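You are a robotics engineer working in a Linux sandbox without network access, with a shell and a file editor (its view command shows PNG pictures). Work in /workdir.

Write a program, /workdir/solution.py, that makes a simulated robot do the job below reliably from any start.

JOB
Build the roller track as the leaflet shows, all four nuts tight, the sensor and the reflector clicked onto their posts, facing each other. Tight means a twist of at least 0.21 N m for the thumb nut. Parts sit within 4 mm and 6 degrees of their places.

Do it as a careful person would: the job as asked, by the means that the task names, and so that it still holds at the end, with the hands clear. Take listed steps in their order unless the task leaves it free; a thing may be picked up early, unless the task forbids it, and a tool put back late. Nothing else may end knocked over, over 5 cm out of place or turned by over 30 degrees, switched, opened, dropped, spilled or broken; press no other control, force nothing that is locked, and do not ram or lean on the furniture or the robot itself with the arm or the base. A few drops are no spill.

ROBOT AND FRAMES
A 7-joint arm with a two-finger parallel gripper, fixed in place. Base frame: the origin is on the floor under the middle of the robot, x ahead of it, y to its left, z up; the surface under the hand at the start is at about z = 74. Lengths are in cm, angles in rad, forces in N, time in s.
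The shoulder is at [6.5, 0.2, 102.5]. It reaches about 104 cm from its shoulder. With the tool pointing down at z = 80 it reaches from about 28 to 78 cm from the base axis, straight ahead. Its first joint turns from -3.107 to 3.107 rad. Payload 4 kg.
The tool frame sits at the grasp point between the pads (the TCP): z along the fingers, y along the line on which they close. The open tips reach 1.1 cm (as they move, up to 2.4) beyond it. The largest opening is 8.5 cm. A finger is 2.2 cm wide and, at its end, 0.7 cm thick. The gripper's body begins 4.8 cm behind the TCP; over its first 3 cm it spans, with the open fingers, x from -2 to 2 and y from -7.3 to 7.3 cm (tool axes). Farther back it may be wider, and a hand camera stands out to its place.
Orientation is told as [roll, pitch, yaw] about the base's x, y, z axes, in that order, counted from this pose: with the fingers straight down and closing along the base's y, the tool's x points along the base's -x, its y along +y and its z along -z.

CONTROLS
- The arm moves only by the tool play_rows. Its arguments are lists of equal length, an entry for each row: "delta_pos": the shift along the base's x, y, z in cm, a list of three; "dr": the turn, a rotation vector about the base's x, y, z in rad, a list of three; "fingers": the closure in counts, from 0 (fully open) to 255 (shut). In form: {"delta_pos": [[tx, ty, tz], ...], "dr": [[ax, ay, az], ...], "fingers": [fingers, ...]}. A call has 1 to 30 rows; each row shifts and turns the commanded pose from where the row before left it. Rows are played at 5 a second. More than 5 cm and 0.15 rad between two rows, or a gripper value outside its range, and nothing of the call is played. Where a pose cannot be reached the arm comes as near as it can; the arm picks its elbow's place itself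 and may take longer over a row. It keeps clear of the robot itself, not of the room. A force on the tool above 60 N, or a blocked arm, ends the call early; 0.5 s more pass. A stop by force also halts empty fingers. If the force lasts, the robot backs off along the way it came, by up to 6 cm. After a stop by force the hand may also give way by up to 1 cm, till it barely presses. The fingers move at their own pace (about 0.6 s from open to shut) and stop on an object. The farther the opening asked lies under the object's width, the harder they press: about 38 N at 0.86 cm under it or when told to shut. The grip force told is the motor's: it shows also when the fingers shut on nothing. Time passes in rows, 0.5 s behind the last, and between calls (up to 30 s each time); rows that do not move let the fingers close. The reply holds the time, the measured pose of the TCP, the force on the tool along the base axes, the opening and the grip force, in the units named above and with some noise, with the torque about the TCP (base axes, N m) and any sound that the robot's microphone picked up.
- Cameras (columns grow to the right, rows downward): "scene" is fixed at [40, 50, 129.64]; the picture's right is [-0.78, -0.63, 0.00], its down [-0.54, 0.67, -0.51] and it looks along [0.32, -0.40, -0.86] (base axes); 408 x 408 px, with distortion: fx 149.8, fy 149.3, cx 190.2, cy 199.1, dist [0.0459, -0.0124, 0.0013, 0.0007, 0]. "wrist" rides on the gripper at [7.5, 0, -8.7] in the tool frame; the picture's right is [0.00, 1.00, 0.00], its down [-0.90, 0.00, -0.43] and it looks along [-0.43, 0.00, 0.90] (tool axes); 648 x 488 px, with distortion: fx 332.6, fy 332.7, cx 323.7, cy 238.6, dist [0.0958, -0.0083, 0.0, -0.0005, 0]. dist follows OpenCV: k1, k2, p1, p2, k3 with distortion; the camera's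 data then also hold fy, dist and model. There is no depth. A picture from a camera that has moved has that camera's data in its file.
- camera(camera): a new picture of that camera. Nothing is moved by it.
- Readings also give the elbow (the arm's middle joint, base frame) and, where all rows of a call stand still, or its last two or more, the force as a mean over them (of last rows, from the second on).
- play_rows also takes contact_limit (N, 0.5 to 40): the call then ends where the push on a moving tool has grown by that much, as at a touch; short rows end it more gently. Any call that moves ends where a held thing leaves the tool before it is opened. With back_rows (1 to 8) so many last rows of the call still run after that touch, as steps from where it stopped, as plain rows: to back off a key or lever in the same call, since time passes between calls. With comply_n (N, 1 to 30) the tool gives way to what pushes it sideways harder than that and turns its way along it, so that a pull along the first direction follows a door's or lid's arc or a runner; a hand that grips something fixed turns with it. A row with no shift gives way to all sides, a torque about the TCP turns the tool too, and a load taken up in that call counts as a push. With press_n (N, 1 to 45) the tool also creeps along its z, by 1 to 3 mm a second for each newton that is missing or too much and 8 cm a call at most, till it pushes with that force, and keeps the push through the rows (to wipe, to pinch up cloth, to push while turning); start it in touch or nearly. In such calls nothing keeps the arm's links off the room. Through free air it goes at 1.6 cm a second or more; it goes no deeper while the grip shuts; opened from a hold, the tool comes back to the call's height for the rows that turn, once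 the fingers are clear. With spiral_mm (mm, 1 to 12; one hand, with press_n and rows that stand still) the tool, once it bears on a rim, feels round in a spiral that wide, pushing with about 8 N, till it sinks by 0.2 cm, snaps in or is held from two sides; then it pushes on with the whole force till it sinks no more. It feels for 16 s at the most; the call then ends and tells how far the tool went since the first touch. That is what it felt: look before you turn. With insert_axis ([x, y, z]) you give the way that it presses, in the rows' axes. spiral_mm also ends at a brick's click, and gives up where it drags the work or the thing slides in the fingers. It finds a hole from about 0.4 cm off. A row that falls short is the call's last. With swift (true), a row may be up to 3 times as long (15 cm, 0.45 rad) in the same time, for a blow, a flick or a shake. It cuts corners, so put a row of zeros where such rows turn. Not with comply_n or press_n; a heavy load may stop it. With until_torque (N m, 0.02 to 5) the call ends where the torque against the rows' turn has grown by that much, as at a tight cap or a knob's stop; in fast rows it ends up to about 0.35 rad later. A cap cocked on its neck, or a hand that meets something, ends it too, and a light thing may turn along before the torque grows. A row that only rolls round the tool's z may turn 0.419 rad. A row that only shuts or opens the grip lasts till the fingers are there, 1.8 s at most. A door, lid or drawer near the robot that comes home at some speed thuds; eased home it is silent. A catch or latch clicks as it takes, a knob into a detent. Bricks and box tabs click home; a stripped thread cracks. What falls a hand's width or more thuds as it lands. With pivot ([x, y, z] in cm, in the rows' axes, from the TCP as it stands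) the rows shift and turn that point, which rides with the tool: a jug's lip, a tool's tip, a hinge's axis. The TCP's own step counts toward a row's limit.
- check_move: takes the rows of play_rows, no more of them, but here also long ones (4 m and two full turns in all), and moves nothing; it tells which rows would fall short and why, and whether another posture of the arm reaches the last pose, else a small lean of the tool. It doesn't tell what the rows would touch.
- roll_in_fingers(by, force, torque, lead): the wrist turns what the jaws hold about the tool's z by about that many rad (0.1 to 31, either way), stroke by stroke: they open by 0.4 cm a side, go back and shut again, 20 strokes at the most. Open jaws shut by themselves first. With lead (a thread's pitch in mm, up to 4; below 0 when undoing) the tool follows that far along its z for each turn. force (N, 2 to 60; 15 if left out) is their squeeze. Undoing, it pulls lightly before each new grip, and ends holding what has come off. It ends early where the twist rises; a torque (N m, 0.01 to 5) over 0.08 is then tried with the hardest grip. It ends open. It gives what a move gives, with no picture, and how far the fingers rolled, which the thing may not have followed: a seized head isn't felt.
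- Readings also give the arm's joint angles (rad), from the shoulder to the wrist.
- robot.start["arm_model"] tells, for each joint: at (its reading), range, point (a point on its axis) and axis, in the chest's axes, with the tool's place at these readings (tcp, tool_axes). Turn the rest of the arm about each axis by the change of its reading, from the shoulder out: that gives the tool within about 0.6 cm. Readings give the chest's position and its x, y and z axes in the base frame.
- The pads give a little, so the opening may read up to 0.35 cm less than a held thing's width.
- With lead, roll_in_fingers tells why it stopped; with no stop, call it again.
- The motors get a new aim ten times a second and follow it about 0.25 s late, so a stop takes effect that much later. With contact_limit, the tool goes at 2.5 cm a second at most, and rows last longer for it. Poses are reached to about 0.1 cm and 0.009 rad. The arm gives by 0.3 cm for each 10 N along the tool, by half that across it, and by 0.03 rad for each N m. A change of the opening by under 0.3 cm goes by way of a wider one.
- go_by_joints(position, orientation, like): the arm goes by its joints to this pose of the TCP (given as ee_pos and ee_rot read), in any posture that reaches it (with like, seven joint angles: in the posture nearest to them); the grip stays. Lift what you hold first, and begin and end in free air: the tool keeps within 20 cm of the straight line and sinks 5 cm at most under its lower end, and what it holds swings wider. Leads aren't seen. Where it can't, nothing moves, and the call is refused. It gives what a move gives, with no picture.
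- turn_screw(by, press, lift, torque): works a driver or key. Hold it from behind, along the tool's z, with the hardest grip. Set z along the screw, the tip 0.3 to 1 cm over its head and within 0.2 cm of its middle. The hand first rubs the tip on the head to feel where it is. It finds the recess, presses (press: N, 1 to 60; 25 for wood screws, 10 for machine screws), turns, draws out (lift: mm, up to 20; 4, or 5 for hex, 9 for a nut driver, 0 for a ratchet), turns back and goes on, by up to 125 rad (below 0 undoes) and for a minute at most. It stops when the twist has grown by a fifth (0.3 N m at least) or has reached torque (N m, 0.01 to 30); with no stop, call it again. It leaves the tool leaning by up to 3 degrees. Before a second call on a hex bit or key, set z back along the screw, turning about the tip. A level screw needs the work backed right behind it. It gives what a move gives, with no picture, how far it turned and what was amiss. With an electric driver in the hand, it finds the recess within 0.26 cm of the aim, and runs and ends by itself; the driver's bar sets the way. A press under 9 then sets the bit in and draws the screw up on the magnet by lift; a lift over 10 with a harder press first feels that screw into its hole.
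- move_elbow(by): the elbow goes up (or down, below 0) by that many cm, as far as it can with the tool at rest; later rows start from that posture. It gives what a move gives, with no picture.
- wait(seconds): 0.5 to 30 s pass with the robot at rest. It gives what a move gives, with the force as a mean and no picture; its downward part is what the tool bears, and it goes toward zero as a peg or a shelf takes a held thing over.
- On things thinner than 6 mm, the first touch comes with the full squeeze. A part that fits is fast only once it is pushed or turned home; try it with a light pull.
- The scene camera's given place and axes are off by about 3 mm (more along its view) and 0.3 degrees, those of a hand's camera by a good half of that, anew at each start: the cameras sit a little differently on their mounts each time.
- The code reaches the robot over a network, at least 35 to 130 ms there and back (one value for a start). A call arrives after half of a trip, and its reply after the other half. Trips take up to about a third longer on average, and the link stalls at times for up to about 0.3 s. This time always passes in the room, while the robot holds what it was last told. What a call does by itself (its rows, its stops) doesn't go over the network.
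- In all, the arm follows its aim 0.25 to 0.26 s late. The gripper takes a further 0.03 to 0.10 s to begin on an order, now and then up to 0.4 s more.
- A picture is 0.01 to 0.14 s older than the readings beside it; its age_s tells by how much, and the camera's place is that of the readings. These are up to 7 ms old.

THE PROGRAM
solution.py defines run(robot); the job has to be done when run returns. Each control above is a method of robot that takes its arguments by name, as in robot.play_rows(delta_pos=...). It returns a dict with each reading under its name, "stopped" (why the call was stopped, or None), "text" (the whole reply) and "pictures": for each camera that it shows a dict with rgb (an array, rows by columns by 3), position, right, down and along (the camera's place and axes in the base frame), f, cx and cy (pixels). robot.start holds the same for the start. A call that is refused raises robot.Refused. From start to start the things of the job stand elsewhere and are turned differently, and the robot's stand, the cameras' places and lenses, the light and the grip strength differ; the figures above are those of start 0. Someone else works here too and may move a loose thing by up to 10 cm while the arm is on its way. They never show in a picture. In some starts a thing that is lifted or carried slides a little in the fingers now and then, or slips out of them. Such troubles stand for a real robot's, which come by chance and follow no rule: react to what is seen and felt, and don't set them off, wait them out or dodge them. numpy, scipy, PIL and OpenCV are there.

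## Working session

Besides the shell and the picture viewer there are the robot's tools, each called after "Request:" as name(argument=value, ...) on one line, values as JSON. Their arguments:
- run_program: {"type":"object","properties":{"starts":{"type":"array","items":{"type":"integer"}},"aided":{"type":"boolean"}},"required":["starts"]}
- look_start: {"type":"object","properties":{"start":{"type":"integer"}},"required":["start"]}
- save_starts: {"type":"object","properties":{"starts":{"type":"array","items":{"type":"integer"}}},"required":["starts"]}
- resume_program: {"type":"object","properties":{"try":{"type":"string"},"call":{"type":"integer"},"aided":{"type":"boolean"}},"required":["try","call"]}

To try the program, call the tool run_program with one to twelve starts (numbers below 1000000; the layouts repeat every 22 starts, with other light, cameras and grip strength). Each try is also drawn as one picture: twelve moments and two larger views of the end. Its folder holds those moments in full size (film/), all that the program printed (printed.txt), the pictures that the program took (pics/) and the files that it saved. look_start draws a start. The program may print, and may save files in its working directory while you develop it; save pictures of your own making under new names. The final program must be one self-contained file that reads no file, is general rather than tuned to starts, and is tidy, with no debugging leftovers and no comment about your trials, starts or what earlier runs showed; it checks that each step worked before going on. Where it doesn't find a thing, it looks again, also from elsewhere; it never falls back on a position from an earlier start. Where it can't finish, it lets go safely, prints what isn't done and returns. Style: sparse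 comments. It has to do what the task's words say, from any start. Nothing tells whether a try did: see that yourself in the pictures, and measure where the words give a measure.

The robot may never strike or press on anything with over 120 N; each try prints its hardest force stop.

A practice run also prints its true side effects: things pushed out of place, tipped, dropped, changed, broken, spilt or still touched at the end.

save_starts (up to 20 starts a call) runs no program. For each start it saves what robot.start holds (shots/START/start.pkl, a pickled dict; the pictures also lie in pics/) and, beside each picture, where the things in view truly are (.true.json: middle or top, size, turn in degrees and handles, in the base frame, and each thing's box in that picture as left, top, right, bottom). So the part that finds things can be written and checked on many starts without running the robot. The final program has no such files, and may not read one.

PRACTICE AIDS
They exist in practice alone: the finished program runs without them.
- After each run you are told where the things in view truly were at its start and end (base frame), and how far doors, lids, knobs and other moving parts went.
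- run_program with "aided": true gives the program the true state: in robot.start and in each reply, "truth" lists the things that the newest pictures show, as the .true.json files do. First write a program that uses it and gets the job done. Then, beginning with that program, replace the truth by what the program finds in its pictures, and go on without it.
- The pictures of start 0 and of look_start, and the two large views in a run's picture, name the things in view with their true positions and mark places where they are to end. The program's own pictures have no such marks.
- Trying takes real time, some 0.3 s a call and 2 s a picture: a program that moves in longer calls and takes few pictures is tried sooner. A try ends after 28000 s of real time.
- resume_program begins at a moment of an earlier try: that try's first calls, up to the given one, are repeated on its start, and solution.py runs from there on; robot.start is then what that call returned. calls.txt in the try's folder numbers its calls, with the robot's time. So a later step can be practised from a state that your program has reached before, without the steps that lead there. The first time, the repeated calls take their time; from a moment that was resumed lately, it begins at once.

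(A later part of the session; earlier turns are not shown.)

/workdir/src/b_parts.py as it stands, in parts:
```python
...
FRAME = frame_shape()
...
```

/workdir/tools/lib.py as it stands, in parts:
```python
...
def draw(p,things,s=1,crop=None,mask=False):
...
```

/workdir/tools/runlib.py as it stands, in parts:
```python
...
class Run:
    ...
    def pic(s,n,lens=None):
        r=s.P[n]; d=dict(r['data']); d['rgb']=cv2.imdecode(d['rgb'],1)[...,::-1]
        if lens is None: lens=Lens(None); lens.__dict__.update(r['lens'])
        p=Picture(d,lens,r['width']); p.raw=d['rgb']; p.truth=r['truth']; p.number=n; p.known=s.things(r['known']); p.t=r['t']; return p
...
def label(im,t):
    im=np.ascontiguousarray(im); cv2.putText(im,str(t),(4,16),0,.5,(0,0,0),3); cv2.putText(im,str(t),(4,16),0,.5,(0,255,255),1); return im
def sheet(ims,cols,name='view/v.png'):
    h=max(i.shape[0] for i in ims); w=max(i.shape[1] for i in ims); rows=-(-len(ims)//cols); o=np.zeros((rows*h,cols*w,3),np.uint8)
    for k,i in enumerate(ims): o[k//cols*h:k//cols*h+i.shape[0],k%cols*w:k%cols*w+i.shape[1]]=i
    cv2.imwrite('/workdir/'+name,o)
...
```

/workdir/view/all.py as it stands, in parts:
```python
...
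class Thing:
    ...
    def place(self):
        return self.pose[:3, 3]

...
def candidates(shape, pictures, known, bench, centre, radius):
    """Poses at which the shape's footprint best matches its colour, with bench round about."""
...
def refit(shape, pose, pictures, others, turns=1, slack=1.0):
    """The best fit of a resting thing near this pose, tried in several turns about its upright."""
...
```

Request:
run_program(starts=[0,2,3,4,6,7,8,9,13,14,19,21], aided=true)

```text
start 0: the program ran to its end; ended at 142 s after 36 calls; force stops 0; side effects: none; picture: runs/015_start0/film.png
truly, at the start (base frame, cm): track frame middle [51.1, 6.2, 78.4], turned -87.0 degrees; steel roller middle [30.8, -4.7, 75.2], turned -78.0 degrees; steel roller middle [40.9, -24.6, 76.4], turned -97.0 degrees; steel roller middle [51.9, -25.9, 76.4], turned -97.0 degrees; steel roller middle [62.0, -34.2, 76.3], turned 85.0 degrees; brake roller middle [46.4, -25.2, 76.4], turned -97.0 degrees; steel roller middle [70.2, -12.4, 75.2], turned -91.0 degrees; guide rail middle [49.5, 29.4, 75.1], turned 0.0 degrees; guide rail middle [59.2, 39.0, 75.1], turned -5.0 degrees; end stop middle [32.3, 17.2, 76.7], turned 6.0 degrees; thumb nut middle [56.8, 46.7, 74.9], turned 158.0 degrees; thumb nut middle [45.1, 54.0, 74.9], turned -35.0 degrees; thumb nut middle [64.9, 45.4, 74.9], turned -116.0 degrees; thumb nut middle [73.9, 31.2, 74.9], turned 51.0 degrees; light sensor middle [34.3, 38.0, 76.1], turned -78.0 degrees; reflector middle [37.5, 47.5, 76.1], turned 155.0 degrees
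truly, at the end (base frame, cm): track frame middle [51.1, 6.2, 78.4], turned -87.0 degrees; steel roller middle [30.8, -4.7, 75.2], turned -78.0 degrees; steel roller middle [40.9, -24.6, 76.4], turned -97.0 degrees; steel roller middle [51.9, -25.9, 76.4], turned -97.0 degrees; steel roller middle [62.0, -34.2, 76.3], turned 85.0 degrees; brake roller middle [46.4, -25.2, 76.4], turned -97.0 degrees; steel roller middle [70.2, -12.4, 75.2], turned -91.0 degrees; guide rail middle [49.5, 29.4, 75.1], turned 0.0 degrees; guide rail middle [59.2, 39.0, 75.1], turned -5.0 degrees; end stop middle [32.3, 17.2, 76.7], turned 6.0 degrees; thumb nut middle [56.8, 46.7, 74.9], turned 158.0 degrees; thumb nut middle [45.1, 54.0, 74.9], turned -35.0 degrees; thumb nut middle [64.9, 45.4, 74.9], turned -116.0 degrees; thumb nut middle [73.9, 31.2, 74.9], turned 51.0 degrees; light sensor middle [34.3, 38.0, 76.1], turned -78.0 degrees; reflector middle [37.5, 47.5, 76.1], turned 155.0 degrees
the frame was not found
Not done: roller 1, roller 2, roller 3, roller 4, roller 5, roller 6, end stop, rail 1, rail 2, nut 1, nut 2, nut 3, nut 4, reflector, sensor

start 2: the program ran to its end; ended at 1293 s after 455 calls; force stops 0; side effects: none; picture: runs/015_start2/film.png
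truly, at the start (base frame, cm): track frame middle [57.6, 0.9, 78.4], turned -93.0 degrees; steel roller middle [32.4, -22.6, 75.2], turned 89.0 degrees; steel roller middle [41.6, -31.1, 76.4], turned -101.0 degrees; steel roller middle [52.4, -33.2, 76.4], turned -101.0 degrees; steel roller middle [57.8, -34.3, 76.4], turned -101.0 degrees; brake roller middle [47.0, -32.2, 76.4], turned -101.0 degrees; steel roller middle [72.0, -38.6, 75.2], turned -155.0 degrees; guide rail middle [45.4, 23.2, 75.1], turned 7.0 degrees; guide rail middle [50.7, 30.1, 75.1], turned -1.0 degrees; end stop middle [34.3, 2.4, 76.7], turned 18.0 degrees; thumb nut middle [51.9, 39.6, 74.9], turned 170.0 degrees; thumb nut middle [68.0, 37.9, 74.9], turned 107.0 degrees; thumb nut middle [32.0, 34.3, 74.9], turned 120.0 degrees; thumb nut middle [34.6, 47.0, 74.9], turned 179.0 degrees; light sensor middle [35.1, 40.7, 76.1], turned 142.0 degrees; reflector middle [61.3, 54.5, 76.1], turned -86.0 degrees
truly, at the end (base frame, cm): track frame middle [57.6, 0.9, 78.4], turned -93.0 degrees; steel roller middle [57.5, -0.3, 78.8], turned 177.0 degrees; steel roller middle [58.3, 14.8, 78.8], turned -3.0 degrees; steel roller middle [58.0, 9.8, 78.8], turned -3.0 degrees; steel roller middle [57.9, 4.8, 78.8], turned -3.0 degrees; brake roller middle [57.4, -5.2, 78.8], turned -3.0 degrees; steel roller middle [57.0, -10.2, 78.8], turned 177.0 degrees; guide rail middle [48.7, 2.8, 80.5], turned 87.0 degrees; guide rail middle [66.8, 1.7, 80.5], turned 88.0 degrees; end stop middle [57.0, -13.5, 79.7], turned 87.0 degrees; thumb nut middle [68.0, 37.9, 74.9], turned 107.0 degrees; thumb nut middle [49.1, 12.7, 82.5], turned 46.0 degrees; thumb nut middle [67.2, 11.8, 82.5], turned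 110.0 degrees; light sensor middle [35.1, 40.7, 76.1], turned 142.0 degrees; reflector middle [61.3, 54.5, 76.1], turned -86.0 degrees; roller track leaflet middle [87.3, 1.9, 87.3], turned -90.0 degrees
roller 1: the steel roller is not where it was
roller 4: the steel roller has been moved
nut 4: the fingers missed the thumb nut
nut 4: the fingers missed the thumb nut
nut 4: the fingers missed the thumb nut
nut 4: the fingers missed the thumb nut
nut 4: the fingers missed the thumb nut
gave up on nut 4
Not done: nut 4, reflector, sensor

start 3: the program ran to its end; ended at 1539 s after 444 calls; force stops 0; side effects: none; picture: runs/015_start3/film.png
truly, at the start (base frame, cm): track frame middle [64.0, 5.7, 78.4], turned 85.0 degrees; steel roller middle [51.8, -24.5, 76.4], turned -96.0 degrees; steel roller middle [57.3, -25.1, 76.4], turned -96.0 degrees; steel roller middle [68.2, -26.3, 76.4], turned -96.0 degrees; steel roller middle [73.7, -26.9, 76.4], turned -96.0 degrees; brake roller middle [62.7, -25.7, 76.4], turned -96.0 degrees; steel roller middle [85.8, -30.1, 75.2], turned 52.0 degrees; guide rail middle [59.3, 27.0, 75.1], turned -1.0 degrees; guide rail middle [66.1, 37.4, 75.1], turned 6.0 degrees; end stop middle [44.3, 5.3, 76.7], turned -5.0 degrees; thumb nut middle [74.7, 50.0, 74.9], turned -146.0 degrees; thumb nut middle [47.5, 32.0, 74.9], turned -80.0 degrees; thumb nut middle [42.5, 35.9, 74.9], turned -18.0 degrees; thumb nut middle [58.1, 55.7, 74.9], turned 13.0 degrees; light sensor middle [46.5, 45.4, 76.1], turned 92.0 degrees; reflector middle [61.0, 46.6, 76.1], turned -33.0 degrees
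truly, at the end (base frame, cm): track frame middle [63.9, 5.7, 78.4], turned 85.0 degrees; steel roller middle [62.9, -8.2, 78.8], turned -5.0 degrees; steel roller middle [63.2, -3.2, 78.8], turned -5.0 degrees; steel roller middle [63.8, 1.8, 78.8], turned -5.0 degrees; steel roller middle [64.0, 6.8, 78.8], turned -5.0 degrees; brake roller middle [64.3, 11.8, 78.8], turned -5.0 degrees; steel roller middle [64.9, 16.7, 78.8], turned -5.0 degrees; guide rail middle [72.8, 3.4, 80.5], turned 85.0 degrees; guide rail middle [54.8, 4.9, 80.5], turned -94.0 degrees; end stop middle [65.1, 20.0, 79.7], turned -95.0 degrees; thumb nut middle [73.7, 13.5, 82.5], turned 163.0 degrees; thumb nut middle [55.6, 15.0, 82.5], turned -141.0 degrees; thumb nut middle [53.9, -4.9, 82.5], turned -90.0 degrees; thumb nut middle [72.1, -6.4, 82.5], turned -61.0 degrees; light sensor middle [51.3, 7.3, 82.9], turned 85.0 degrees; reflector middle [76.3, 5.2, 82.9], turned 85.0 degrees
The roller track is built.

start 4: the program ran to its end; ended at 408 s after 185 calls; force stops 0; side effects: none; picture: runs/015_start4/film.png
truly, at the start (base frame, cm): track frame middle [66.4, -1.0, 78.4], turned 93.0 degrees; steel roller middle [42.4, -32.4, 75.2], turned 91.0 degrees; steel roller middle [51.5, -32.4, 76.4], turned -91.0 degrees; steel roller middle [62.5, -32.6, 76.4], turned -91.0 degrees; steel roller middle [68.0, -32.7, 76.4], turned -91.0 degrees; brake roller middle [57.0, -32.5, 76.4], turned -91.0 degrees; steel roller middle [82.1, -32.5, 75.2], turned -77.0 degrees; guide rail middle [57.5, 25.2, 75.1], turned -5.0 degrees; guide rail middle [58.1, 47.5, 75.1], turned 81.0 degrees; end stop middle [47.7, -9.9, 76.7], turned -3.0 degrees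; thumb nut middle [48.0, 16.5, 74.9], turned -150.0 degrees; thumb nut middle [79.1, 26.2, 74.9], turned 174.0 degrees; thumb nut middle [69.7, 30.6, 74.9], turned 0.0 degrees; thumb nut middle [67.3, 36.1, 74.9], turned -148.0 degrees; light sensor middle [68.1, 50.2, 76.1], turned 41.0 degrees; reflector middle [41.4, 46.2, 76.1], turned 162.0 degrees
truly, at the end (base frame, cm): track frame middle [66.4, -1.0, 78.4], turned 93.0 degrees; steel roller middle [67.0, -14.9, 78.8], turned -177.0 degrees; steel roller middle [51.4, -32.3, 76.4], turned -91.0 degrees; steel roller middle [67.1, -10.0, 78.8], turned 3.0 degrees; steel roller middle [66.8, -4.9, 78.8], turned 3.0 degrees; brake roller middle [66.2, 5.1, 78.8], turned 3.0 degrees; steel roller middle [66.5, 0.1, 78.8], turned 3.0 degrees; guide rail middle [57.5, 25.2, 75.1], turned -5.0 degrees; end stop middle [47.7, -9.9, 76.7], turned -3.0 degrees
roller 4: the steel roller has been moved
roller 6: the steel roller has been moved
roller 6: the fingers missed the steel roller
roller 6: the steel roller has been moved
roller 6: the steel roller has been moved
roller 6: the steel roller has been moved
gave up on roller 6
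Not done: roller 6, end stop, rail 1, rail 2, nut 1, nut 2, nut 3, nut 4, reflector, sensor

start 6: the program ran to its end; ended at 1392 s after 367 calls; force stops 0; side effects: none; picture: runs/015_start6/film.png
truly, at the start (base frame, cm): track frame middle [53.7, -8.2, 78.4], turned -91.0 degrees; steel roller middle [47.3, -29.4, 75.2], turned 179.0 degrees; steel roller middle [40.2, -43.0, 76.4], turned -102.0 degrees; steel roller middle [67.6, -50.3, 75.2], turned 89.0 degrees; steel roller middle [55.0, -53.3, 76.3], turned -101.0 degrees; brake roller middle [45.6, -44.1, 76.4], turned -102.0 degrees; steel roller middle [61.7, -47.4, 76.4], turned -102.0 degrees; guide rail middle [55.3, 12.9, 75.1], turned -7.0 degrees; guide rail middle [58.0, 20.2, 75.1], turned -5.0 degrees; end stop middle [33.8, -1.6, 76.7], turned -26.0 degrees; thumb nut middle [44.8, 36.5, 74.9], turned -100.0 degrees; thumb nut middle [37.6, 17.1, 74.9], turned 12.0 degrees; thumb nut middle [39.5, 34.2, 74.9], turned -59.0 degrees; thumb nut middle [52.8, 27.7, 74.9], turned 18.0 degrees; light sensor middle [55.9, 33.0, 76.1], turned -166.0 degrees; reflector middle [66.1, 35.3, 76.1], turned -91.0 degrees
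truly, at the end (base frame, cm): track frame middle [53.7, -8.2, 78.4], turned -91.0 degrees; steel roller middle [53.6, 0.7, 78.8], turned 179.0 degrees; steel roller middle [53.9, 5.6, 78.8], turned -1.0 degrees; steel roller middle [53.6, -19.3, 78.8], turned -1.0 degrees; steel roller middle [53.7, -4.3, 78.8], turned 0.0 degrees; brake roller middle [53.4, -14.3, 78.8], turned -1.0 degrees; steel roller middle [53.5, -9.4, 78.8], turned -1.0 degrees; guide rail middle [44.7, -6.7, 80.5], turned 89.0 degrees; guide rail middle [62.8, -6.9, 80.5], turned 89.0 degrees; end stop middle [53.6, -22.6, 79.7], turned -91.0 degrees; thumb nut middle [44.5, -16.7, 82.5], turned 152.0 degrees; thumb nut middle [44.7, 3.3, 82.5], turned -46.0 degrees; thumb nut middle [62.9, 3.1, 82.5], turned -133.0 degrees; thumb nut middle [62.7, -16.9, 82.5], turned -60.0 degrees; light sensor middle [66.4, -9.0, 82.9], turned -92.0 degrees; reflector middle [41.3, -8.6, 82.9], turned -91.0 degrees
The roller track is built.

start 7: the program ran to its end; ended at 250 s after 127 calls; force stops 0; side effects: none; picture: runs/015_start7/film.png
truly, at the start (base frame, cm): track frame middle [53.7, 11.8, 78.4], turned -96.0 degrees; steel roller middle [39.4, -17.3, 76.4], turned -87.0 degrees; steel roller middle [45.0, -21.4, 76.4], turned -88.0 degrees; steel roller middle [56.0, -20.9, 76.4], turned -88.0 degrees; steel roller middle [61.7, -27.1, 76.3], turned -90.0 degrees; brake roller middle [50.5, -21.1, 76.4], turned -88.0 degrees; steel roller middle [74.6, -24.0, 75.2], turned -135.0 degrees; guide rail middle [51.9, 33.1, 75.1], turned 0.0 degrees; guide rail middle [62.0, 43.2, 75.1], turned 2.0 degrees; end stop middle [33.8, 12.2, 76.7], turned 12.0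 degrees; thumb nut middle [58.8, 57.2, 74.9], turned -8.0 degrees; thumb nut middle [43.4, 41.5, 74.9], turned -58.0 degrees; thumb nut middle [44.7, 62.6, 74.9], turned -58.0 degrees; thumb nut middle [33.5, 32.5, 74.9], turned -91.0 degrees; light sensor middle [46.1, 68.4, 76.1], turned -179.0 degrees; reflector middle [41.9, 55.2, 76.1], turned 146.0 degrees
truly, at the end (base frame, cm): track frame middle [53.7, 11.8, 78.4], turned -96.0 degrees; steel roller middle [39.6, -17.3, 76.4], turned -87.0 degrees; steel roller middle [45.2, -21.3, 76.4], turned -88.0 degrees; steel roller middle [54.9, 25.6, 78.8], turned -6.0 degrees; steel roller middle [61.9, -27.2, 76.3], turned -90.0 degrees; brake roller middle [50.7, -21.1, 76.4], turned -88.0 degrees; steel roller middle [74.6, -24.0, 75.2], turned -135.0 degrees; guide rail middle [51.9, 33.1, 75.1], turned 0.0 degrees; guide rail middle [62.0, 43.2, 75.1], turned 2.0 degrees; end stop middle [33.8, 12.2, 76.7], turned 12.0 degrees; thumb nut middle [58.8, 57.2, 74.9], turned -8.0 degrees; thumb nut middle [43.4, 41.5, 74.9], turned -58.0 degrees; thumb nut middle [44.7, 62.6, 74.9], turned -58.0 degrees; thumb nut middle [33.5, 32.5, 74.9], turned -91.0 degrees; light sensor middle [46.1, 68.4, 76.1], turned -179.0 degrees; reflector middle [41.9, 55.2, 76.1], turned 146.0 degrees
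roller 1: the fingers missed the steel roller
roller 1: the fingers missed the steel roller
roller 1: the fingers missed the steel roller
roller 2: the fingers missed the steel roller
roller 2: the fingers missed the steel roller
roller 2: the fingers missed the steel roller
roller 2: the fingers missed the steel roller
roller 2: the fingers missed the steel roller
gave up on roller 2
Not done: roller 2, roller 3, roller 4, roller 5, roller 6, end stop, rail 1, rail 2, nut 1, nut 2, nut 3, nut 4, reflector, sensor

start 8: the program ran to its end; ended at 1479 s after 432 calls; force stops 0; side effects: none; picture: runs/015_start8/film.png
truly, at the start (base frame, cm): track frame middle [58.5, 20.0, 78.4], turned -90.0 degrees; steel roller middle [34.5, -19.7, 75.2], turned 94.0 degrees; steel roller middle [43.8, -12.5, 76.4], turned -91.0 degrees; steel roller middle [54.8, -12.7, 76.4], turned -91.0 degrees; steel roller middle [60.3, -12.8, 76.4], turned -91.0 degrees; brake roller middle [49.3, -12.6, 76.4], turned -91.0 degrees; steel roller middle [75.3, 3.4, 75.2], turned -88.0 degrees; guide rail middle [56.8, 40.6, 75.1], turned -2.0 degrees; guide rail middle [71.5, 55.4, 75.1], turned -18.0 degrees; end stop middle [41.9, 18.4, 76.7], turned -174.0 degrees; thumb nut middle [39.6, 46.2, 74.9], turned -87.0 degrees; thumb nut middle [59.4, 69.2, 74.9], turned 88.0 degrees; thumb nut middle [44.5, 48.5, 74.9], turned -46.0 degrees; thumb nut middle [48.3, 72.0, 74.9], turned -98.0 degrees; light sensor middle [48.3, 55.9, 76.1], turned 12.0 degrees; reflector middle [39.7, 61.6, 76.1], turned 157.0 degrees
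truly, at the end (base frame, cm): track frame middle [58.5, 20.0, 78.4], turned -90.0 degrees; steel roller middle [58.6, 33.8, 78.8], turned 180.0 degrees; steel roller middle [58.6, 23.9, 78.8], turned 0.0 degrees; steel roller middle [58.5, 18.9, 78.8], turned 0.0 degrees; steel roller middle [58.5, 8.9, 78.8], turned 0.0 degrees; brake roller middle [58.6, 13.8, 78.8], turned 0.0 degrees; steel roller middle [58.6, 29.0, 78.8], turned 180.0 degrees; guide rail middle [67.5, 21.4, 80.5], turned -90.0 degrees; guide rail middle [49.4, 21.5, 80.5], turned 90.0 degrees; end stop middle [58.7, 5.6, 79.7], turned 90.0 degrees; thumb nut middle [67.6, 31.4, 82.5], turned -142.0 degrees; thumb nut middle [49.4, 11.4, 82.5], turned -5.0 degrees; thumb nut middle [67.6, 11.4, 82.5], turned -101.0 degrees; thumb nut middle [49.4, 31.4, 82.5], turned -147.0 degrees; light sensor middle [71.2, 19.4, 82.9], turned -90.0 degrees; reflector middle [46.1, 19.4, 82.9], turned -90.0 degrees
The roller track is built.

start 9: the program ran to its end; ended at 1624 s after 466 calls; force stops 0; side effects: none; picture: runs/015_start9/film.png
truly, at the start (base frame, cm): track frame middle [50.3, 3.5, 78.4], turned -89.0 degrees; steel roller middle [37.0, -26.2, 76.4], turned -103.0 degrees; steel roller middle [42.3, -27.5, 76.4], turned -103.0 degrees; steel roller middle [53.1, -30.0, 76.4], turned -103.0 degrees; steel roller middle [58.4, -31.2, 76.4], turned -103.0 degrees; brake roller middle [31.3, -22.0, 75.2], turned -85.0 degrees; steel roller middle [68.3, -37.7, 75.2], turned -149.0 degrees; guide rail middle [29.8, 15.8, 75.1], turned 92.0 degrees; guide rail middle [48.9, 58.6, 75.1], turned -87.0 degrees; end stop middle [34.2, 11.0, 76.7], turned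 0.0 degrees; thumb nut middle [40.5, 46.6, 74.9], turned 29.0 degrees; thumb nut middle [67.4, 15.7, 74.9], turned 1.0 degrees; thumb nut middle [43.8, 24.2, 74.9], turned 70.0 degrees; thumb nut middle [65.3, 32.1, 74.9], turned -48.0 degrees; light sensor middle [52.3, 40.0, 76.1], turned 73.0 degrees; reflector middle [38.3, 33.0, 76.1], turned 113.0 degrees
truly, at the end (base frame, cm): track frame middle [50.3, 3.5, 78.4], turned -89.0 degrees; steel roller middle [50.0, 17.3, 78.8], turned 1.0 degrees; steel roller middle [50.2, 12.4, 78.8], turned 1.0 degrees; steel roller middle [50.0, 7.3, 78.8], turned 1.0 degrees; steel roller middle [50.2, 2.4, 78.8], turned 1.0 degrees; brake roller middle [50.3, -2.6, 78.8], turned 1.0 degrees; steel roller middle [50.3, -7.6, 78.8], turned -179.0 degrees; guide rail middle [41.1, 4.7, 80.5], turned 90.0 degrees; guide rail middle [59.3, 5.0, 80.5], turned -89.0 degrees; end stop middle [50.4, -10.9, 79.7], turned -89.0 degrees; thumb nut middle [59.5, -5.0, 82.5], turned -68.0 degrees; thumb nut middle [41.3, -5.2, 82.5], turned -17.0 degrees; thumb nut middle [41.0, 14.8, 82.5], turned 5.0 degrees; thumb nut middle [59.2, 15.0, 82.5], turned -93.0 degrees; light sensor middle [63.0, 3.1, 82.9], turned -90.0 degrees; reflector middle [37.9, 2.7, 82.9], turned -90.0 degrees
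roller 6: something is in the way of the fingers at the steel roller
rail 2: the guide rail is not where it was
sensor: the light sensor is not where it was
sensor: the light sensor has been moved
The roller track is built.

start 13: the program ran to its end; ended at 435 s after 228 calls; force stops 0; side effects: none; picture: runs/015_start13/film.png
truly, at the start (base frame, cm): track frame middle [69.7, 1.8, 78.4], turned -92.0 degrees; steel roller middle [49.8, -31.2, 76.4], turned -99.0 degrees; steel roller middle [55.2, -32.0, 76.4], turned -99.0 degrees; steel roller middle [66.1, -33.7, 76.4], turned -99.0 degrees; steel roller middle [71.5, -34.6, 76.4], turned -99.0 degrees; brake roller middle [60.7, -32.9, 76.4], turned -99.0 degrees; steel roller middle [84.7, -39.1, 75.2], turned 101.0 degrees; guide rail middle [63.5, 22.0, 75.1], turned -1.0 degrees; guide rail middle [73.7, 26.8, 75.1], turned -178.0 degrees; end stop middle [51.0, -6.7, 76.7], turned -172.0 degrees; thumb nut middle [54.4, 43.4, 74.9], turned 37.0 degrees; thumb nut middle [63.8, 55.2, 74.9], turned -77.0 degrees; thumb nut middle [49.9, 8.0, 74.9], turned 130.0 degrees; thumb nut middle [63.4, 41.9, 74.9], turned -163.0 degrees; light sensor middle [55.2, 35.5, 76.1], turned 49.0 degrees; reflector middle [48.2, 30.7, 76.1], turned -119.0 degrees
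truly, at the end (base frame, cm): track frame middle [69.7, 1.8, 78.4], turned -92.0 degrees; steel roller middle [70.2, 15.6, 78.8], turned -2.0 degrees; steel roller middle [70.1, 10.8, 78.8], turned -2.0 degrees; steel roller middle [70.0, 5.7, 78.8], turned -1.0 degrees; steel roller middle [69.5, 0.7, 78.8], turned -2.0 degrees; brake roller middle [69.4, -4.3, 78.8], turned -2.0 degrees; steel roller middle [69.5, -9.2, 78.8], turned 178.0 degrees; guide rail middle [63.5, 22.0, 75.1], turned -1.0 degrees; guide rail middle [73.7, 26.8, 75.1], turned -178.0 degrees; end stop middle [69.1, -12.6, 79.7], turned -92.0 degrees; thumb nut middle [54.4, 43.4, 74.9], turned 37.0 degrees; thumb nut middle [63.8, 55.2, 74.9], turned -77.0 degrees; thumb nut middle [49.9, 8.0, 74.9], turned 130.0 degrees; thumb nut middle [63.4, 41.9, 74.9], turned -163.0 degrees; light sensor middle [55.2, 35.5, 76.1], turned 49.0 degrees; reflector middle [48.2, 30.7, 76.1], turned -119.0 degrees
rail 1: no way was found to grip the guide rail
rail 1: no way was found to grip the guide rail
rail 1: no way was found to grip the guide rail
rail 1: no way was found to grip the guide rail
rail 1: no way was found to grip the guide rail
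gave up on rail 1
Not done: rail 1, rail 2, nut 1, nut 2, nut 3, nut 4, reflector, sensor

start 14: the program ran to its end; ended at 342 s after 170 calls; force stops 0; side effects: none; picture: runs/015_start14/film.png
truly, at the start (base frame, cm): track frame middle [60.2, 6.4, 78.4], turned -97.0 degrees; steel roller middle [40.7, -26.5, 76.4], turned -90.0 degrees; steel roller middle [35.5, -25.3, 75.2], turned -87.0 degrees; steel roller middle [57.2, -26.5, 76.4], turned -90.0 degrees; steel roller middle [62.7, -26.5, 76.4], turned -90.0 degrees; brake roller middle [73.1, -33.2, 75.2], turned 95.0 degrees; steel roller middle [68.2, -26.5, 76.4], turned -90.0 degrees; guide rail middle [75.0, 47.4, 75.1], turned 0.0 degrees; guide rail middle [53.8, 59.6, 75.1], turned -7.0 degrees; end stop middle [41.0, 4.6, 76.7], turned 3.0 degrees; thumb nut middle [51.3, 40.1, 74.9], turned -16.0 degrees; thumb nut middle [36.1, 31.5, 74.9], turned -39.0 degrees; thumb nut middle [53.6, 28.2, 74.9], turned -154.0 degrees; thumb nut middle [80.0, 30.8, 74.9], turned 90.0 degrees; light sensor middle [38.0, 37.5, 76.1], turned 166.0 degrees; reflector middle [48.1, 51.1, 76.1], turned -122.0 degrees
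truly, at the end (base frame, cm): track frame middle [60.2, 6.4, 78.4], turned -97.0 degrees; steel roller middle [62.0, 20.3, 78.8], turned -7.0 degrees; steel roller middle [35.5, -25.3, 75.2], turned -87.0 degrees; brake roller middle [59.5, 0.4, 78.8], turned 173.0 degrees; guide rail middle [75.0, 47.4, 75.1], turned 0.0 degrees; guide rail middle [53.8, 59.6, 75.1], turned -7.0 degrees; end stop middle [41.0, 4.6, 76.7], turned 3.0 degrees; thumb nut middle [51.3, 40.1, 74.9], turned -16.0 degrees; thumb nut middle [36.1, 31.5, 74.9], turned -39.0 degrees; thumb nut middle [80.0, 30.8, 74.9], turned 90.0 degrees; light sensor middle [38.0, 37.5, 76.1], turned 166.0 degrees; reflector middle [48.1, 51.1, 76.1], turned -122.0 degrees; ear defenders middle [98.0, 62.5, 78.1], turned -80.0 degrees
roller 4: the fingers missed the steel roller
roller 6: the steel roller has been moved
roller 6: the steel roller has been moved
roller 6: the steel roller has been moved
roller 6: the steel roller has been moved
roller 6: the fingers missed the steel roller
gave up on roller 6
Not done: roller 6, end stop, rail 1, rail 2, nut 1, nut 2, nut 3, nut 4, reflector, sensor

start 19: the program ran to its end; ended at 1550 s after 445 calls; force stops 0; side effects: none; picture: runs/015_start19/film.png
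truly, at the start (base frame, cm): track frame middle [55.1, -3.0, 78.4], turned -88.0 degrees; steel roller middle [40.6, -37.1, 76.4], turned -81.0 degrees; steel roller middle [46.1, -36.3, 76.4], turned -81.0 degrees; steel roller middle [56.9, -34.5, 76.4], turned -81.0 degrees; steel roller middle [62.4, -33.7, 76.4], turned -81.0 degrees; brake roller middle [51.5, -35.4, 76.4], turned -81.0 degrees; steel roller middle [76.1, -33.9, 75.2], turned 60.0 degrees; guide rail middle [59.7, 18.3, 75.1], turned 0.0 degrees; guide rail middle [50.1, 28.9, 75.1], turned 2.0 degrees; end stop middle [37.0, -4.6, 76.7], turned -171.0 degrees; thumb nut middle [56.5, 41.5, 74.9], turned 23.0 degrees; thumb nut middle [71.1, 24.2, 74.9], turned -155.0 degrees; thumb nut middle [78.5, 37.5, 74.9], turned 67.0 degrees; thumb nut middle [53.8, 48.7, 74.9], turned -105.0 degrees; light sensor middle [73.0, 11.6, 76.1], turned 128.0 degrees; reflector middle [47.1, 41.4, 76.1], turned -45.0 degrees
truly, at the end (base frame, cm): track frame middle [55.1, -3.0, 78.4], turned -88.0 degrees; steel roller middle [54.4, 10.9, 78.8], turned 2.0 degrees; steel roller middle [54.6, 5.9, 78.8], turned 3.0 degrees; steel roller middle [54.9, 0.9, 78.8], turned 2.0 degrees; steel roller middle [55.1, -4.0, 78.8], turned 2.0 degrees; brake roller middle [55.2, -9.0, 78.8], turned 2.0 degrees; steel roller middle [55.5, -14.0, 78.8], turned -178.0 degrees; guide rail middle [45.9, -1.9, 80.5], turned -88.0 degrees; guide rail middle [64.1, -1.3, 80.5], turned 92.0 degrees; end stop middle [55.6, -17.3, 79.7], turned -88.0 degrees; thumb nut middle [45.6, 8.1, 82.5], turned -25.0 degrees; thumb nut middle [64.6, -11.2, 82.5], turned 154.0 degrees; thumb nut middle [46.4, -11.9, 82.5], turned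 0.0 degrees; thumb nut middle [63.8, 8.8, 82.5], turned -176.0 degrees; light sensor middle [67.9, -3.1, 82.9], turned -88.0 degrees; reflector middle [42.8, -4.1, 82.9], turned -88.0 degrees
roller 6: the steel roller is not where it was
roller 6: the steel roller has been moved
roller 6: something is in the way of the fingers at the steel roller
The roller track is built.

start 21: the program ran to its end; ended at 1518 s after 411 calls; force stops 0; side effects: none; picture: runs/015_start21/film.png
truly, at the start (base frame, cm): track frame middle [60.5, 22.1, 78.4], turned -90.0 degrees; steel roller middle [50.8, -12.3, 76.4], turned -95.0 degrees; steel roller middle [56.2, -12.8, 76.4], turned -95.0 degrees; steel roller middle [67.2, -13.9, 76.4], turned -95.0 degrees; steel roller middle [72.7, -14.4, 76.4], turned -95.0 degrees; brake roller middle [61.7, -13.4, 76.4], turned -95.0 degrees; steel roller middle [83.7, -15.2, 75.2], turned 64.0 degrees; guide rail middle [53.5, 42.0, 75.1], turned -1.0 degrees; guide rail middle [62.6, 46.8, 75.1], turned -178.0 degrees; end stop middle [37.2, 18.4, 76.7], turned -8.0 degrees; thumb nut middle [43.5, 56.5, 74.9], turned -66.0 degrees; thumb nut middle [58.9, 60.0, 74.9], turned -67.0 degrees; thumb nut middle [36.6, 58.0, 74.9], turned -9.0 degrees; thumb nut middle [68.0, 60.4, 74.9], turned -110.0 degrees; light sensor middle [43.1, 62.0, 76.1], turned 116.0 degrees; reflector middle [45.0, 48.1, 76.1], turned 97.0 degrees
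truly, at the end (base frame, cm): track frame middle [60.4, 22.1, 78.4], turned -90.0 degrees; steel roller middle [60.6, 36.1, 78.8], turned 0.0 degrees; steel roller middle [60.4, 31.1, 78.8], turned 0.0 degrees; steel roller middle [60.6, 26.0, 78.8], turned 0.0 degrees; steel roller middle [60.4, 21.1, 78.8], turned 0.0 degrees; brake roller middle [60.5, 16.1, 78.8], turned 0.0 degrees; steel roller middle [60.6, 11.0, 78.8], turned 0.0 degrees; guide rail middle [51.5, 23.6, 80.5], turned -90.0 degrees; guide rail middle [69.6, 23.5, 80.5], turned -90.0 degrees; end stop middle [60.6, 7.8, 79.7], turned -90.0 degrees; thumb nut middle [69.5, 13.5, 82.5], turned -141.0 degrees; thumb nut middle [51.4, 33.6, 82.5], turned -100.0 degrees; thumb nut middle [69.6, 33.5, 82.5], turned -66.0 degrees; thumb nut middle [51.3, 13.6, 82.5], turned -180.0 degrees; light sensor middle [73.2, 21.5, 82.9], turned -90.0 degrees; reflector middle [48.0, 21.6, 82.9], turned -90.0 degrees
sensor: the light sensor slipped out of the fingers
sensor: the light sensor has been moved
The roller track is built.
```

```bash
cd /workdir
grep "fit find_frame" runs/015_start*/log.txt | cut -c10-170; for s in 7; do grep -B7 -m2 "fingers missed" runs/015_start$s/log.txt | cut -c1-200; done; grep -B9 -m1 "fingers missed" runs/015_start2/log.txt | cut -c1-200
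```

```text
start13/log.txt:   46.7   fit find_frame frame pic [2, 3, 4, 5, 6] q 0.66 [69.68, 1.81, 74.0] moved [-0.11, -0.16, 0.0] [0.0, 0.0, 0.003] err [-0.02, 0.01, 0.0] 
start14/log.txt:   39.5   fit find_frame frame pic [1, 2, 3, 4, 5] q 0.64 [60.15, 6.45, 74.0] moved [-0.15, 0.03, 0.0] [0.0, 0.0, 0.003] err [-0.05, 0.05, 0.0] y
start19/log.txt:   47.2   fit find_frame frame pic [2, 3, 4, 5, 6] q 0.67 [55.1, -2.91, 74.0] moved [0.17, 0.13, 0.0] [0.0, 0.0, 0.0] err [0.0, 0.09, 0.0] yaw -8
start2/log.txt:   41.0   fit find_frame frame pic [1, 2, 3, 4, 5] q 0.67 [57.58, 0.89, 74.0] moved [-0.21, 0.02, 0.0] [0.0, 0.0, 0.001] err [-0.02, -0.01, 0.0] y
start21/log.txt:   40.6   fit find_frame frame pic [1, 2, 3, 4, 5] q 0.63 [60.44, 22.19, 74.0] moved [0.38, 0.08, 0.0] [0.0, 0.0, 0.001] err [-0.06, 0.09, 0.0] y
start3/log.txt:   46.9   fit find_frame frame pic [2, 3, 4, 5, 6] q 0.64 [63.99, 5.69, 74.0] moved [0.1, 0.04, 0.0] [0.0, 0.0, -0.001] err [-0.01, -0.01, 0.0] ya
start4/log.txt:   47.5   fit find_frame frame pic [2, 3, 4, 5, 6] q 0.67 [66.49, -1.04, 74.0] moved [-0.17, -0.14, 0.0] [0.0, 0.0, -0.0] err [0.09, -0.04, 0.0] y
start6/log.txt:   46.4   fit find_frame frame pic [2, 3, 4, 5, 6] q 0.68 [53.65, -8.24, 74.0] moved [0.03, 0.03, 0.0] [0.0, 0.0, 0.001] err [-0.05, -0.04, 0.0] y
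start7/log.txt:   33.1   fit find_frame frame pic [0, 1, 2, 3, 4] q 0.60 [53.66, 11.69, 74.0] moved [0.21, 0.05, 0.0] [0.0, 0.0, 0.001] err [-0.04, -0.11, 0.0] y
start8/log.txt:   34.0   fit find_frame frame pic [0, 1, 2, 3, 4] q 0.64 [58.56, 20.05, 74.0] moved [0.13, -0.18, 0.0] [0.0, 0.0, -0.003] err [0.06, 0.05, 0.0] y
start9/log.txt:  102.7   fit find_frame frame pic [7, 8, 9, 10, 11] q 0.63 [50.23, 3.4, 74.0] moved [-0.13, -0.11, 0.0] [0.0, 0.0, 0.001] err [-0.07, -0.1, 0.0] 
  104.5   fit pick steel roller pic [14] q 0.39 [39.4, -17.38, 76.42] moved [0.0, -0.02, 0.0] [-0.0, -0.0, -0.001] err [0.0, -0.08, 0.02] yaw -87.0 tilt 5
  105.5    .33 play_rows [0.27, 0.03, 0.07, 1]  [39.56, -17.48, 80.95] F [-0.1, 0.4, 0.0] Mz -0.04 w 4.04 j3/7 0.398 -0.559  
  106.2    .34 play_rows [-0.15, -0.01, 0.05, 1]  [39.47, -17.58, 81.06] F [-0.5, 0.6, -0.3] Mz 0.0 w 4.04 j3/7 0.398 -0.557  
  109.0    .35 play_rows [-0.06, 0.09, -3.2, 11] {'contact_limit': 4.0} [39.38, -17.4, 77.93] F [0.4, -0.5, 0.1] Mz -0.01 w 4.04 j3/7 0.344 -0.499  
  109.7    .36 play_rows [0.03, -0.09, -0.07, 1]  [39.5, -17.52, 77.88] F [-0.3, 0.4, -1.1] Mz 0.03 w 4.04 j3/7 0.344 -0.497  
  110.7    .37 play_rows [0.0, 0.0, 0.0, 1]  [39.47, -17.48, 77.9] F [-1.3, 1.2, 1.4] Mz -0.08 w 3.4 j3/7 0.344 -0.499  
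  111.8    .38 play_rows [0.0, 0.0, 0.0, 1]  [39.47, -17.51, 77.9] F [-0.2, -0.1, -0.4] Mz 0.03 w 3.98 j3/7 0.344 -0.497  
  111.8 !! pick the fingers missed the steel roller
--
  121.2   pic 16
  121.2   fit pick steel roller pic [16] q 0.43 [39.51, -17.38, 76.4] moved [-0.01, -0.03, 0.0] [0.0, -0.0, -0.001] err [0.01, -0.08, 0.0] yaw -87.0 tilt 5
  122.0    .44 play_rows [0.16, -0.26, -0.0, 1]  [39.58, -17.44, 80.91] F [-0.7, -0.2, 0.2] Mz 0.0 w 4.02 j3/7 0.4 -0.564  
  124.8    .45 play_rows [-0.06, -0.06, -3.07, 11] {'contact_limit': 4.0} [39.45, -17.67, 77.88] F [-0.4, -0.2, -0.6] Mz 0.01 w 4.02 j3/7 0.349 -0.504  
  125.5    .46 play_rows [0.07, 0.17, -0.04, 1]  [39.51, -17.52, 77.86] F [1.3, -0.6, -0.2] Mz 0.03 w 4.02 j3/7 0.349 -0.508  
  126.5    .47 play_rows [0.0, 0.0, 0.0, 1]  [39.49, -17.55, 77.87] F [-0.3, -0.5, 0.5] Mz -0.02 w 3.43 j3/7 0.342 -0.497  
  127.5    .48 play_rows [0.0, 0.0, 0.0, 1]  [39.53, -17.52, 77.88] F [0.7, -0.8, -0.1] Mz -0.03 w 4.01 j3/7 0.342 -0.497  
  127.5 !! pick the fingers missed the steel roller
 1156.8    .311 play_rows [1.35, 1.23, -0.74, 2]  [46.17, 18.22, 88.6] F [-0.2, 0.0, 0.4] Mz 0.04 w 4.27 j3/7 2.059 -3.063  {'out of reach, approached as far as the arm can': 'row 1 (row 1: joint 6, 7
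 1157.6    .312 play_rows [13.02, 11.79, -7.09, 19]  [46.18, 18.21, 88.6] F [0.0, -0.3, 0.5] Mz 0.04 w 4.27 j3/7 2.053 -3.061  {'out of reach, approached as far as the arm can': 'row 1 (row 1: joint 6
 1158.4    .313 play_rows [10.84, 9.83, -5.9, 16]  [46.11, 18.16, 88.51] F [-0.6, 0.4, 0.3] Mz -0.01 w 4.27 j3/7 2.053 -3.058  {'out of reach, approached as far as the arm can': 'row 1 (row 1: joint 6
 1159.2    .314 play_rows [10.88, 9.85, -5.86, 16]  [46.12, 18.16, 88.51] F [0.0, 0.9, 0.1] Mz 0.01 w 4.27 j3/7 2.053 -3.058  {'out of reach, approached as far as the arm can': 'row 1 (row 1: joint 6,
 1160.0    .315 play_rows [8.7, 7.88, -4.69, 13]  [46.04, 18.26, 88.52] F [0.2, -0.3, 1.0] Mz 0.0 w 4.27 j3/7 2.053 -3.06  {'out of reach, approached as far as the arm can': 'row 1 (row 1: joint 6, 7 
 1160.9    .316 play_rows [8.73, 7.84, -4.69, 13]  [46.05, 18.25, 88.51] F [-0.9, -0.4, 0.3] Mz 0.0 w 4.27 j3/7 2.053 -3.06  {'out of reach, approached as far as the arm can': 'row 1 (row 1: joint 6, 
 1161.7    .317 play_rows [8.73, 7.84, -4.69, 13]  [45.97, 18.17, 88.51] F [0.3, 1.2, -0.9] Mz -0.01 w 4.27 j3/7 2.054 -3.065  {'out of reach, approached as far as the arm can': 'row 1 (row 1: joint 6
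 1162.9    .318 play_rows [0.0, 0.0, 0.0, 1]  [45.99, 18.2, 88.51] F [-0.1, -0.9, 0.5] Mz -0.03 w 0.0 j3/7 2.054 -3.065  
 1164.3    .319 play_rows [0.0, 0.0, 0.0, 1]  [45.99, 18.2, 88.51] F [0.1, -0.7, -0.1] Mz 0.0 w 4.35 j3/7 2.054 -3.065  
 1164.3 !! pick the fingers missed the thumb nut
```

```bash
cd /workdir && cat > tools/t_ff.py <<'EOF'
from runlib import *
ims=[]
for s,ns in ((0,(0,1,2,3)),(9,(0,1,2)),(3,(0,1)),(13,(0,)),(4,(0,)),(6,(0,))):
    R=Run(f'015_start{s}')
    for n in ns:
        p=R.pic(n); c=list(itertools.islice(candidates(FRAME,[p],[],74,p.tool[:3,3],50),3))
        f=[refit(FRAME,x,[p],[],2) for x in c]
        print(s,n,[(t.place.round(1).tolist(),round(t.quality,2)) for t in f],[t['centre'] for t in p.truth if t['name']=='track frame'],np.round(p.lens.bench_hue,2))
        ims.append(label(draw(p,f[:1],.6),f'{s} {n}'))
sheet(ims,4)
EOF
OMP_NUM_THREADS=1 python tools/t_ff.py
```

```text
0 0 [([51.2, 1.5, 74.0], 0.24), ([68.9, 7.5, 74.0], 0.19), ([69.7, -7.5, 74.0], 0.11)] [[51.1, 6.2, 78.4]] [ 0.21 -0.25]
0 1 [([50.4, 14.3, 74.0], 0.25), ([68.8, 7.6, 74.0], 0.22), ([67.9, 22.5, 74.0], 0.13)] [[51.1, 6.2, 78.4]] [ 0.21 -0.25]
0 2 [] [[51.1, 6.2, 78.4]] [ 0.21 -0.25]
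0 3 [] [[51.1, 6.2, 78.4]] [ 0.21 -0.25]
9 0 [([50.5, -4.1, 74.0], 0.19), ([68.4, -10.0, 74.0], 0.07), ([68.3, 3.4, 74.0], 0.14)] [[50.3, 3.5, 78.4]] [ 0.18 -0.19]
9 1 [([50.3, 8.4, 74.0], 0.24), ([68.0, 17.6, 74.0], 0.11), ([68.3, 3.6, 74.0], 0.17)] [[50.3, 3.5, 78.4]] [ 0.18 -0.19]
9 2 [] [[50.3, 3.5, 78.4]] [ 0.18 -0.19]
3 0 [] [[64.0, 5.7, 78.4]] [ 0.15 -0.19]
3 1 [] [[64.0, 5.7, 78.4]] [ 0.15 -0.19]
13 0 [] [[69.7, 1.8, 78.4]] [ 0.17 -0.18]
4 0 [([65.9, 6.4, 74.0], 0.19)] [[66.4, -1.0, 78.4]] [ 0.23 -0.22]
6 0 [([71.7, -3.3, 74.0], 0.23)] [[53.7, -8.2, 78.4]] [ 0.22 -0.26]
```

View /workdir/view/v.png

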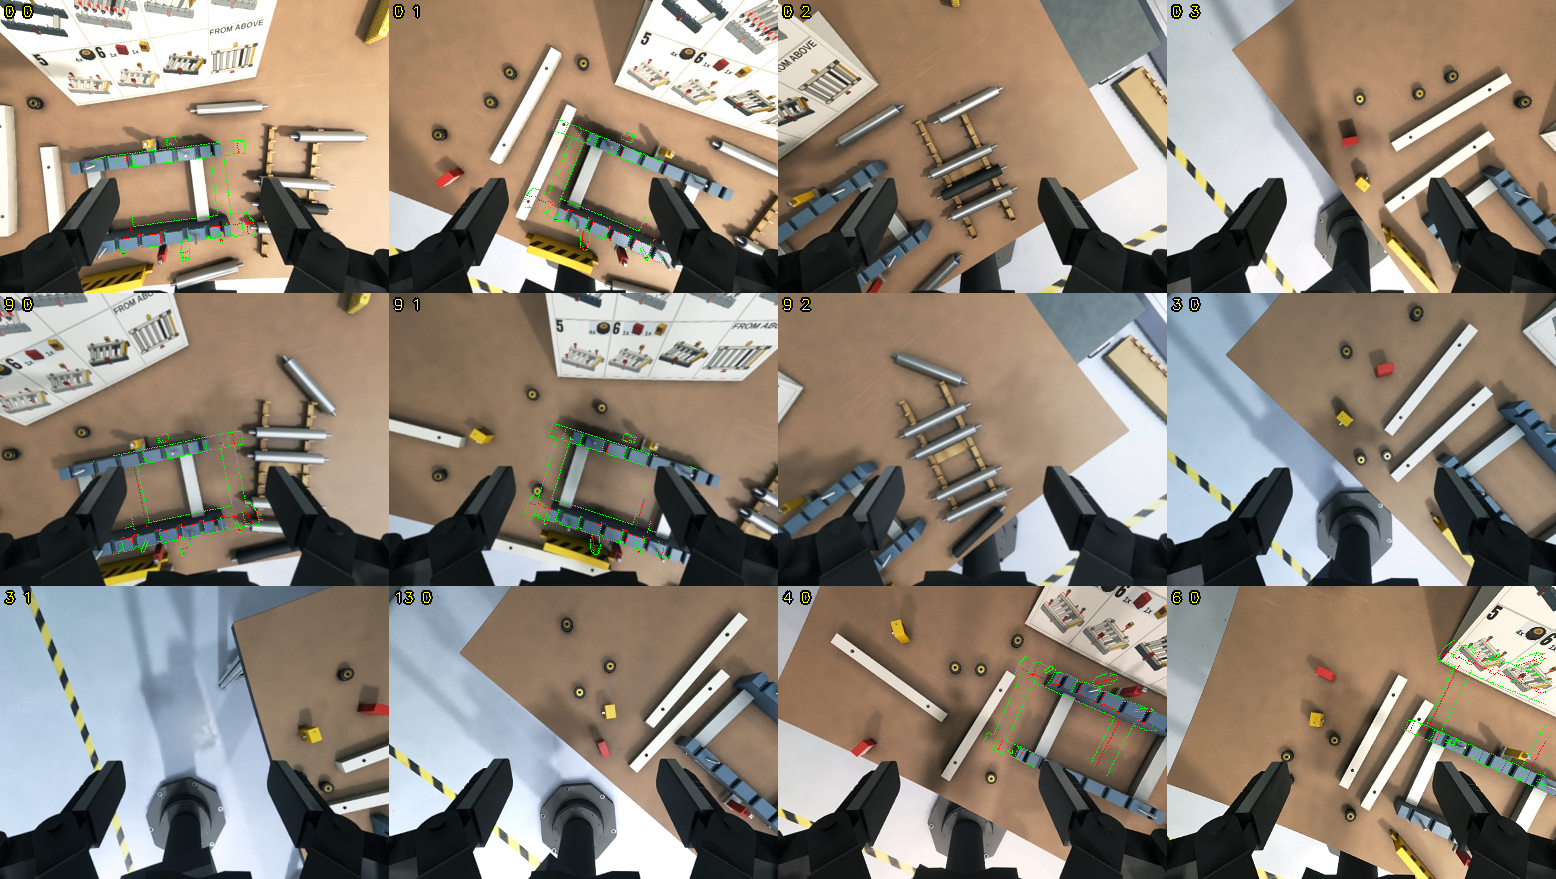

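```bash
cd /workdir && awk '$1>925 && $1<1157' runs/015_start2/log.txt | grep "   \.\|>" | sed 's/F \[.*w / w /' | cut -c1-260 | tail -22; for s in 0 2 3 4 6 7 8 9 13 14 19 21; do echo -n "$s: "; grep -o "j3/7 [-0-9.]*" runs/015_start$s/log.txt | awk '{a=$2<0?-$2:$2; if(a>m)m=a; if(a>.5)n++} END{printf "max j3 %.2f n>.5 %d ", m, n}'; grep -c "move_elbo" runs/015_start$s/log.txt | tr '\n' ' ';  grep -c "out of reach" runs/015_start$s/log.txt| tr '\n' ' '; grep -c REFUSED runs/015_start$s/log.txt; done
```

```text
 1106.3    .290 play_rows [12.27, 18.09, -13.48, 30]  [53.55, 16.77, 94.63]  w 1: joint 6, 7 at its end (1 is at the shoulder); short by 0.9 cm and 0.052 rad)'}
 1107.1    .291 play_rows [2.05, 3.01, -2.25, 5]  [53.46, 16.72, 94.52]  w 1: joint 6, 7 at its end (1 is at the shoulder); short by 0.9 cm and 0.052 rad)'}
 1107.9    .292 play_rows [12.35, 18.12, -13.3, 30]  [53.46, 16.7, 94.39]  w 1: joint 6, 7 at its end (1 is at the shoulder); short by 0.8 cm and 0.052 rad)'}
 1108.7    .293 play_rows [2.06, 3.02, -2.22, 5]  [53.45, 16.71, 94.31]  w 1: joint 6, 7 at its end (1 is at the shoulder); short by 0.8 cm and 0.052 rad)'}
 1109.5    .294 play_rows [8.65, 12.69, -9.18, 21]  [53.39, 16.61, 94.24]  w 1: joint 6, 7 at its end (1 is at the shoulder); short by 0.8 cm and 0.052 rad)'}
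 1110.3    .295 play_rows [7.24, 10.63, -7.62, 18]  [53.38, 16.62, 94.18]  w 1: joint 6, 7 at its end (1 is at the shoulder); short by 0.9 cm and 0.052 rad)'}
 1111.1    .296 play_rows [7.24, 10.62, -7.59, 18]  [53.37, 16.62, 94.17]  w 1: joint 6, 7 at its end (1 is at the shoulder); short by 0.8 cm and 0.052 rad)'}
 1111.9    .297 play_rows [5.8, 8.5, -6.07, 14]  [53.37, 16.62, 94.05]  w 1: joint 6, 7 at its end (1 is at the shoulder); short by 0.9 cm and 0.052 rad)'}
 1112.8    .298 play_rows [5.8, 8.5, -6.02, 14]  [53.3, 16.54, 93.95]  w 1: joint 6, 7 at its end (1 is at the shoulder); short by 0.9 cm and 0.052 rad)'}
 1113.6    .299 play_rows [5.83, 8.53, -5.98, 14]  [53.29, 16.53, 93.86]  w 1: joint 6, 7 at its end (1 is at the shoulder); short by 0.9 cm and 0.052 rad)'}
 1120.2    .300 play_rows [1.94, 2.83, -2.27, 30] {'contact_limit': 4.0} [52.03, 17.07, 92.86]  w 4.27 j3/7 2.068 -3.063  
 1126.8    .301 play_rows [1.94, 2.83, -2.27, 30] {'contact_limit': 4.0} [50.75, 17.42, 91.85]  w 4.27 j3/7 2.072 -3.058  
 1129.0    .302 play_rows [1.94, 2.83, -2.27, 30] {'contact_limit': 4.0} [50.45, 17.6, 91.64]  w 8: joint 6, 7 at its end (1 is at the shoulder); short by 0.3 cm and 0.017 rad)'}
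 1135.6    .303 play_rows [1.94, 2.83, -2.27, 30] {'contact_limit': 4.0} [49.24, 17.79, 90.65]  w 4.27 j3/7 2.073 -3.056  
 1142.2    .304 play_rows [1.94, 2.83, -2.27, 30] {'contact_limit': 4.0} [48.11, 17.96, 89.9]  w 30: joint 6, 7 at its end (1 is at the shoulder); short by 0.3 cm and 0.017 rad)'}
 1143.2    .305 play_rows [1.94, 2.83, -2.27, 30] {'contact_limit': 4.0} [48.02, 18.03, 89.81]  w 2: joint 6, 7 at its end (1 is at the shoulder); short by 0.3 cm and 0.017 rad)'}
 1149.8    .306 play_rows [1.94, 2.83, -2.27, 30] {'contact_limit': 4.0} [46.87, 18.22, 89.0]  w 4.27 j3/7 2.063 -3.058  
 1153.6    .307 play_rows [1.03, 1.51, -1.21, 16] {'contact_limit': 4.0} [46.31, 18.24, 88.62]  w 4.27 j3/7 2.058 -3.063  
 1154.4    .308 play_rows [20.21, 18.4, -11.09, 30]  [46.31, 18.24, 88.62]  w 1: joint 6, 7 at its end (1 is at the shoulder); short by 1.0 cm and 0.052 rad)'}
 1155.2    .309 play_rows [1.35, 1.23, -0.74, 2]  [46.25, 18.17, 88.62]  w 1: joint 6, 7 at its end (1 is at the shoulder); short by 1.0 cm and 0.052 rad)'}
 1156.0    .310 play_rows [20.27, 18.46, -11.09, 30]  [46.17, 18.22, 88.62]  w 1: joint 6, 7 at its end (1 is at the shoulder); short by 1.0 cm and 0.052 rad)'}
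 1156.8    .311 play_rows [1.35, 1.23, -0.74, 2]  [46.17, 18.22, 88.6]  w 1: joint 6, 7 at its end (1 is at the shoulder); short by 1.0 cm and 0.052 rad)'}
0: max j3 0.64 n>.5 5 0 0 0
2: max j3 2.11 n>.5 201 12 149 0
3: max j3 0.98 n>.5 34 0 0 0
4: max j3 0.64 n>.5 9 0 0 0
6: max j3 1.21 n>.5 23 1 1 0
7: max j3 0.65 n>.5 4 0 0 0
8: max j3 0.96 n>.5 38 0 0 0
9: max j3 1.26 n>.5 47 2 2 0
13: max j3 0.83 n>.5 45 0 0 0
14: max j3 0.79 n>.5 2 0 0 0
19: max j3 1.15 n>.5 30 2 2 0
21: max j3 0.97 n>.5 18 0 0 0
```

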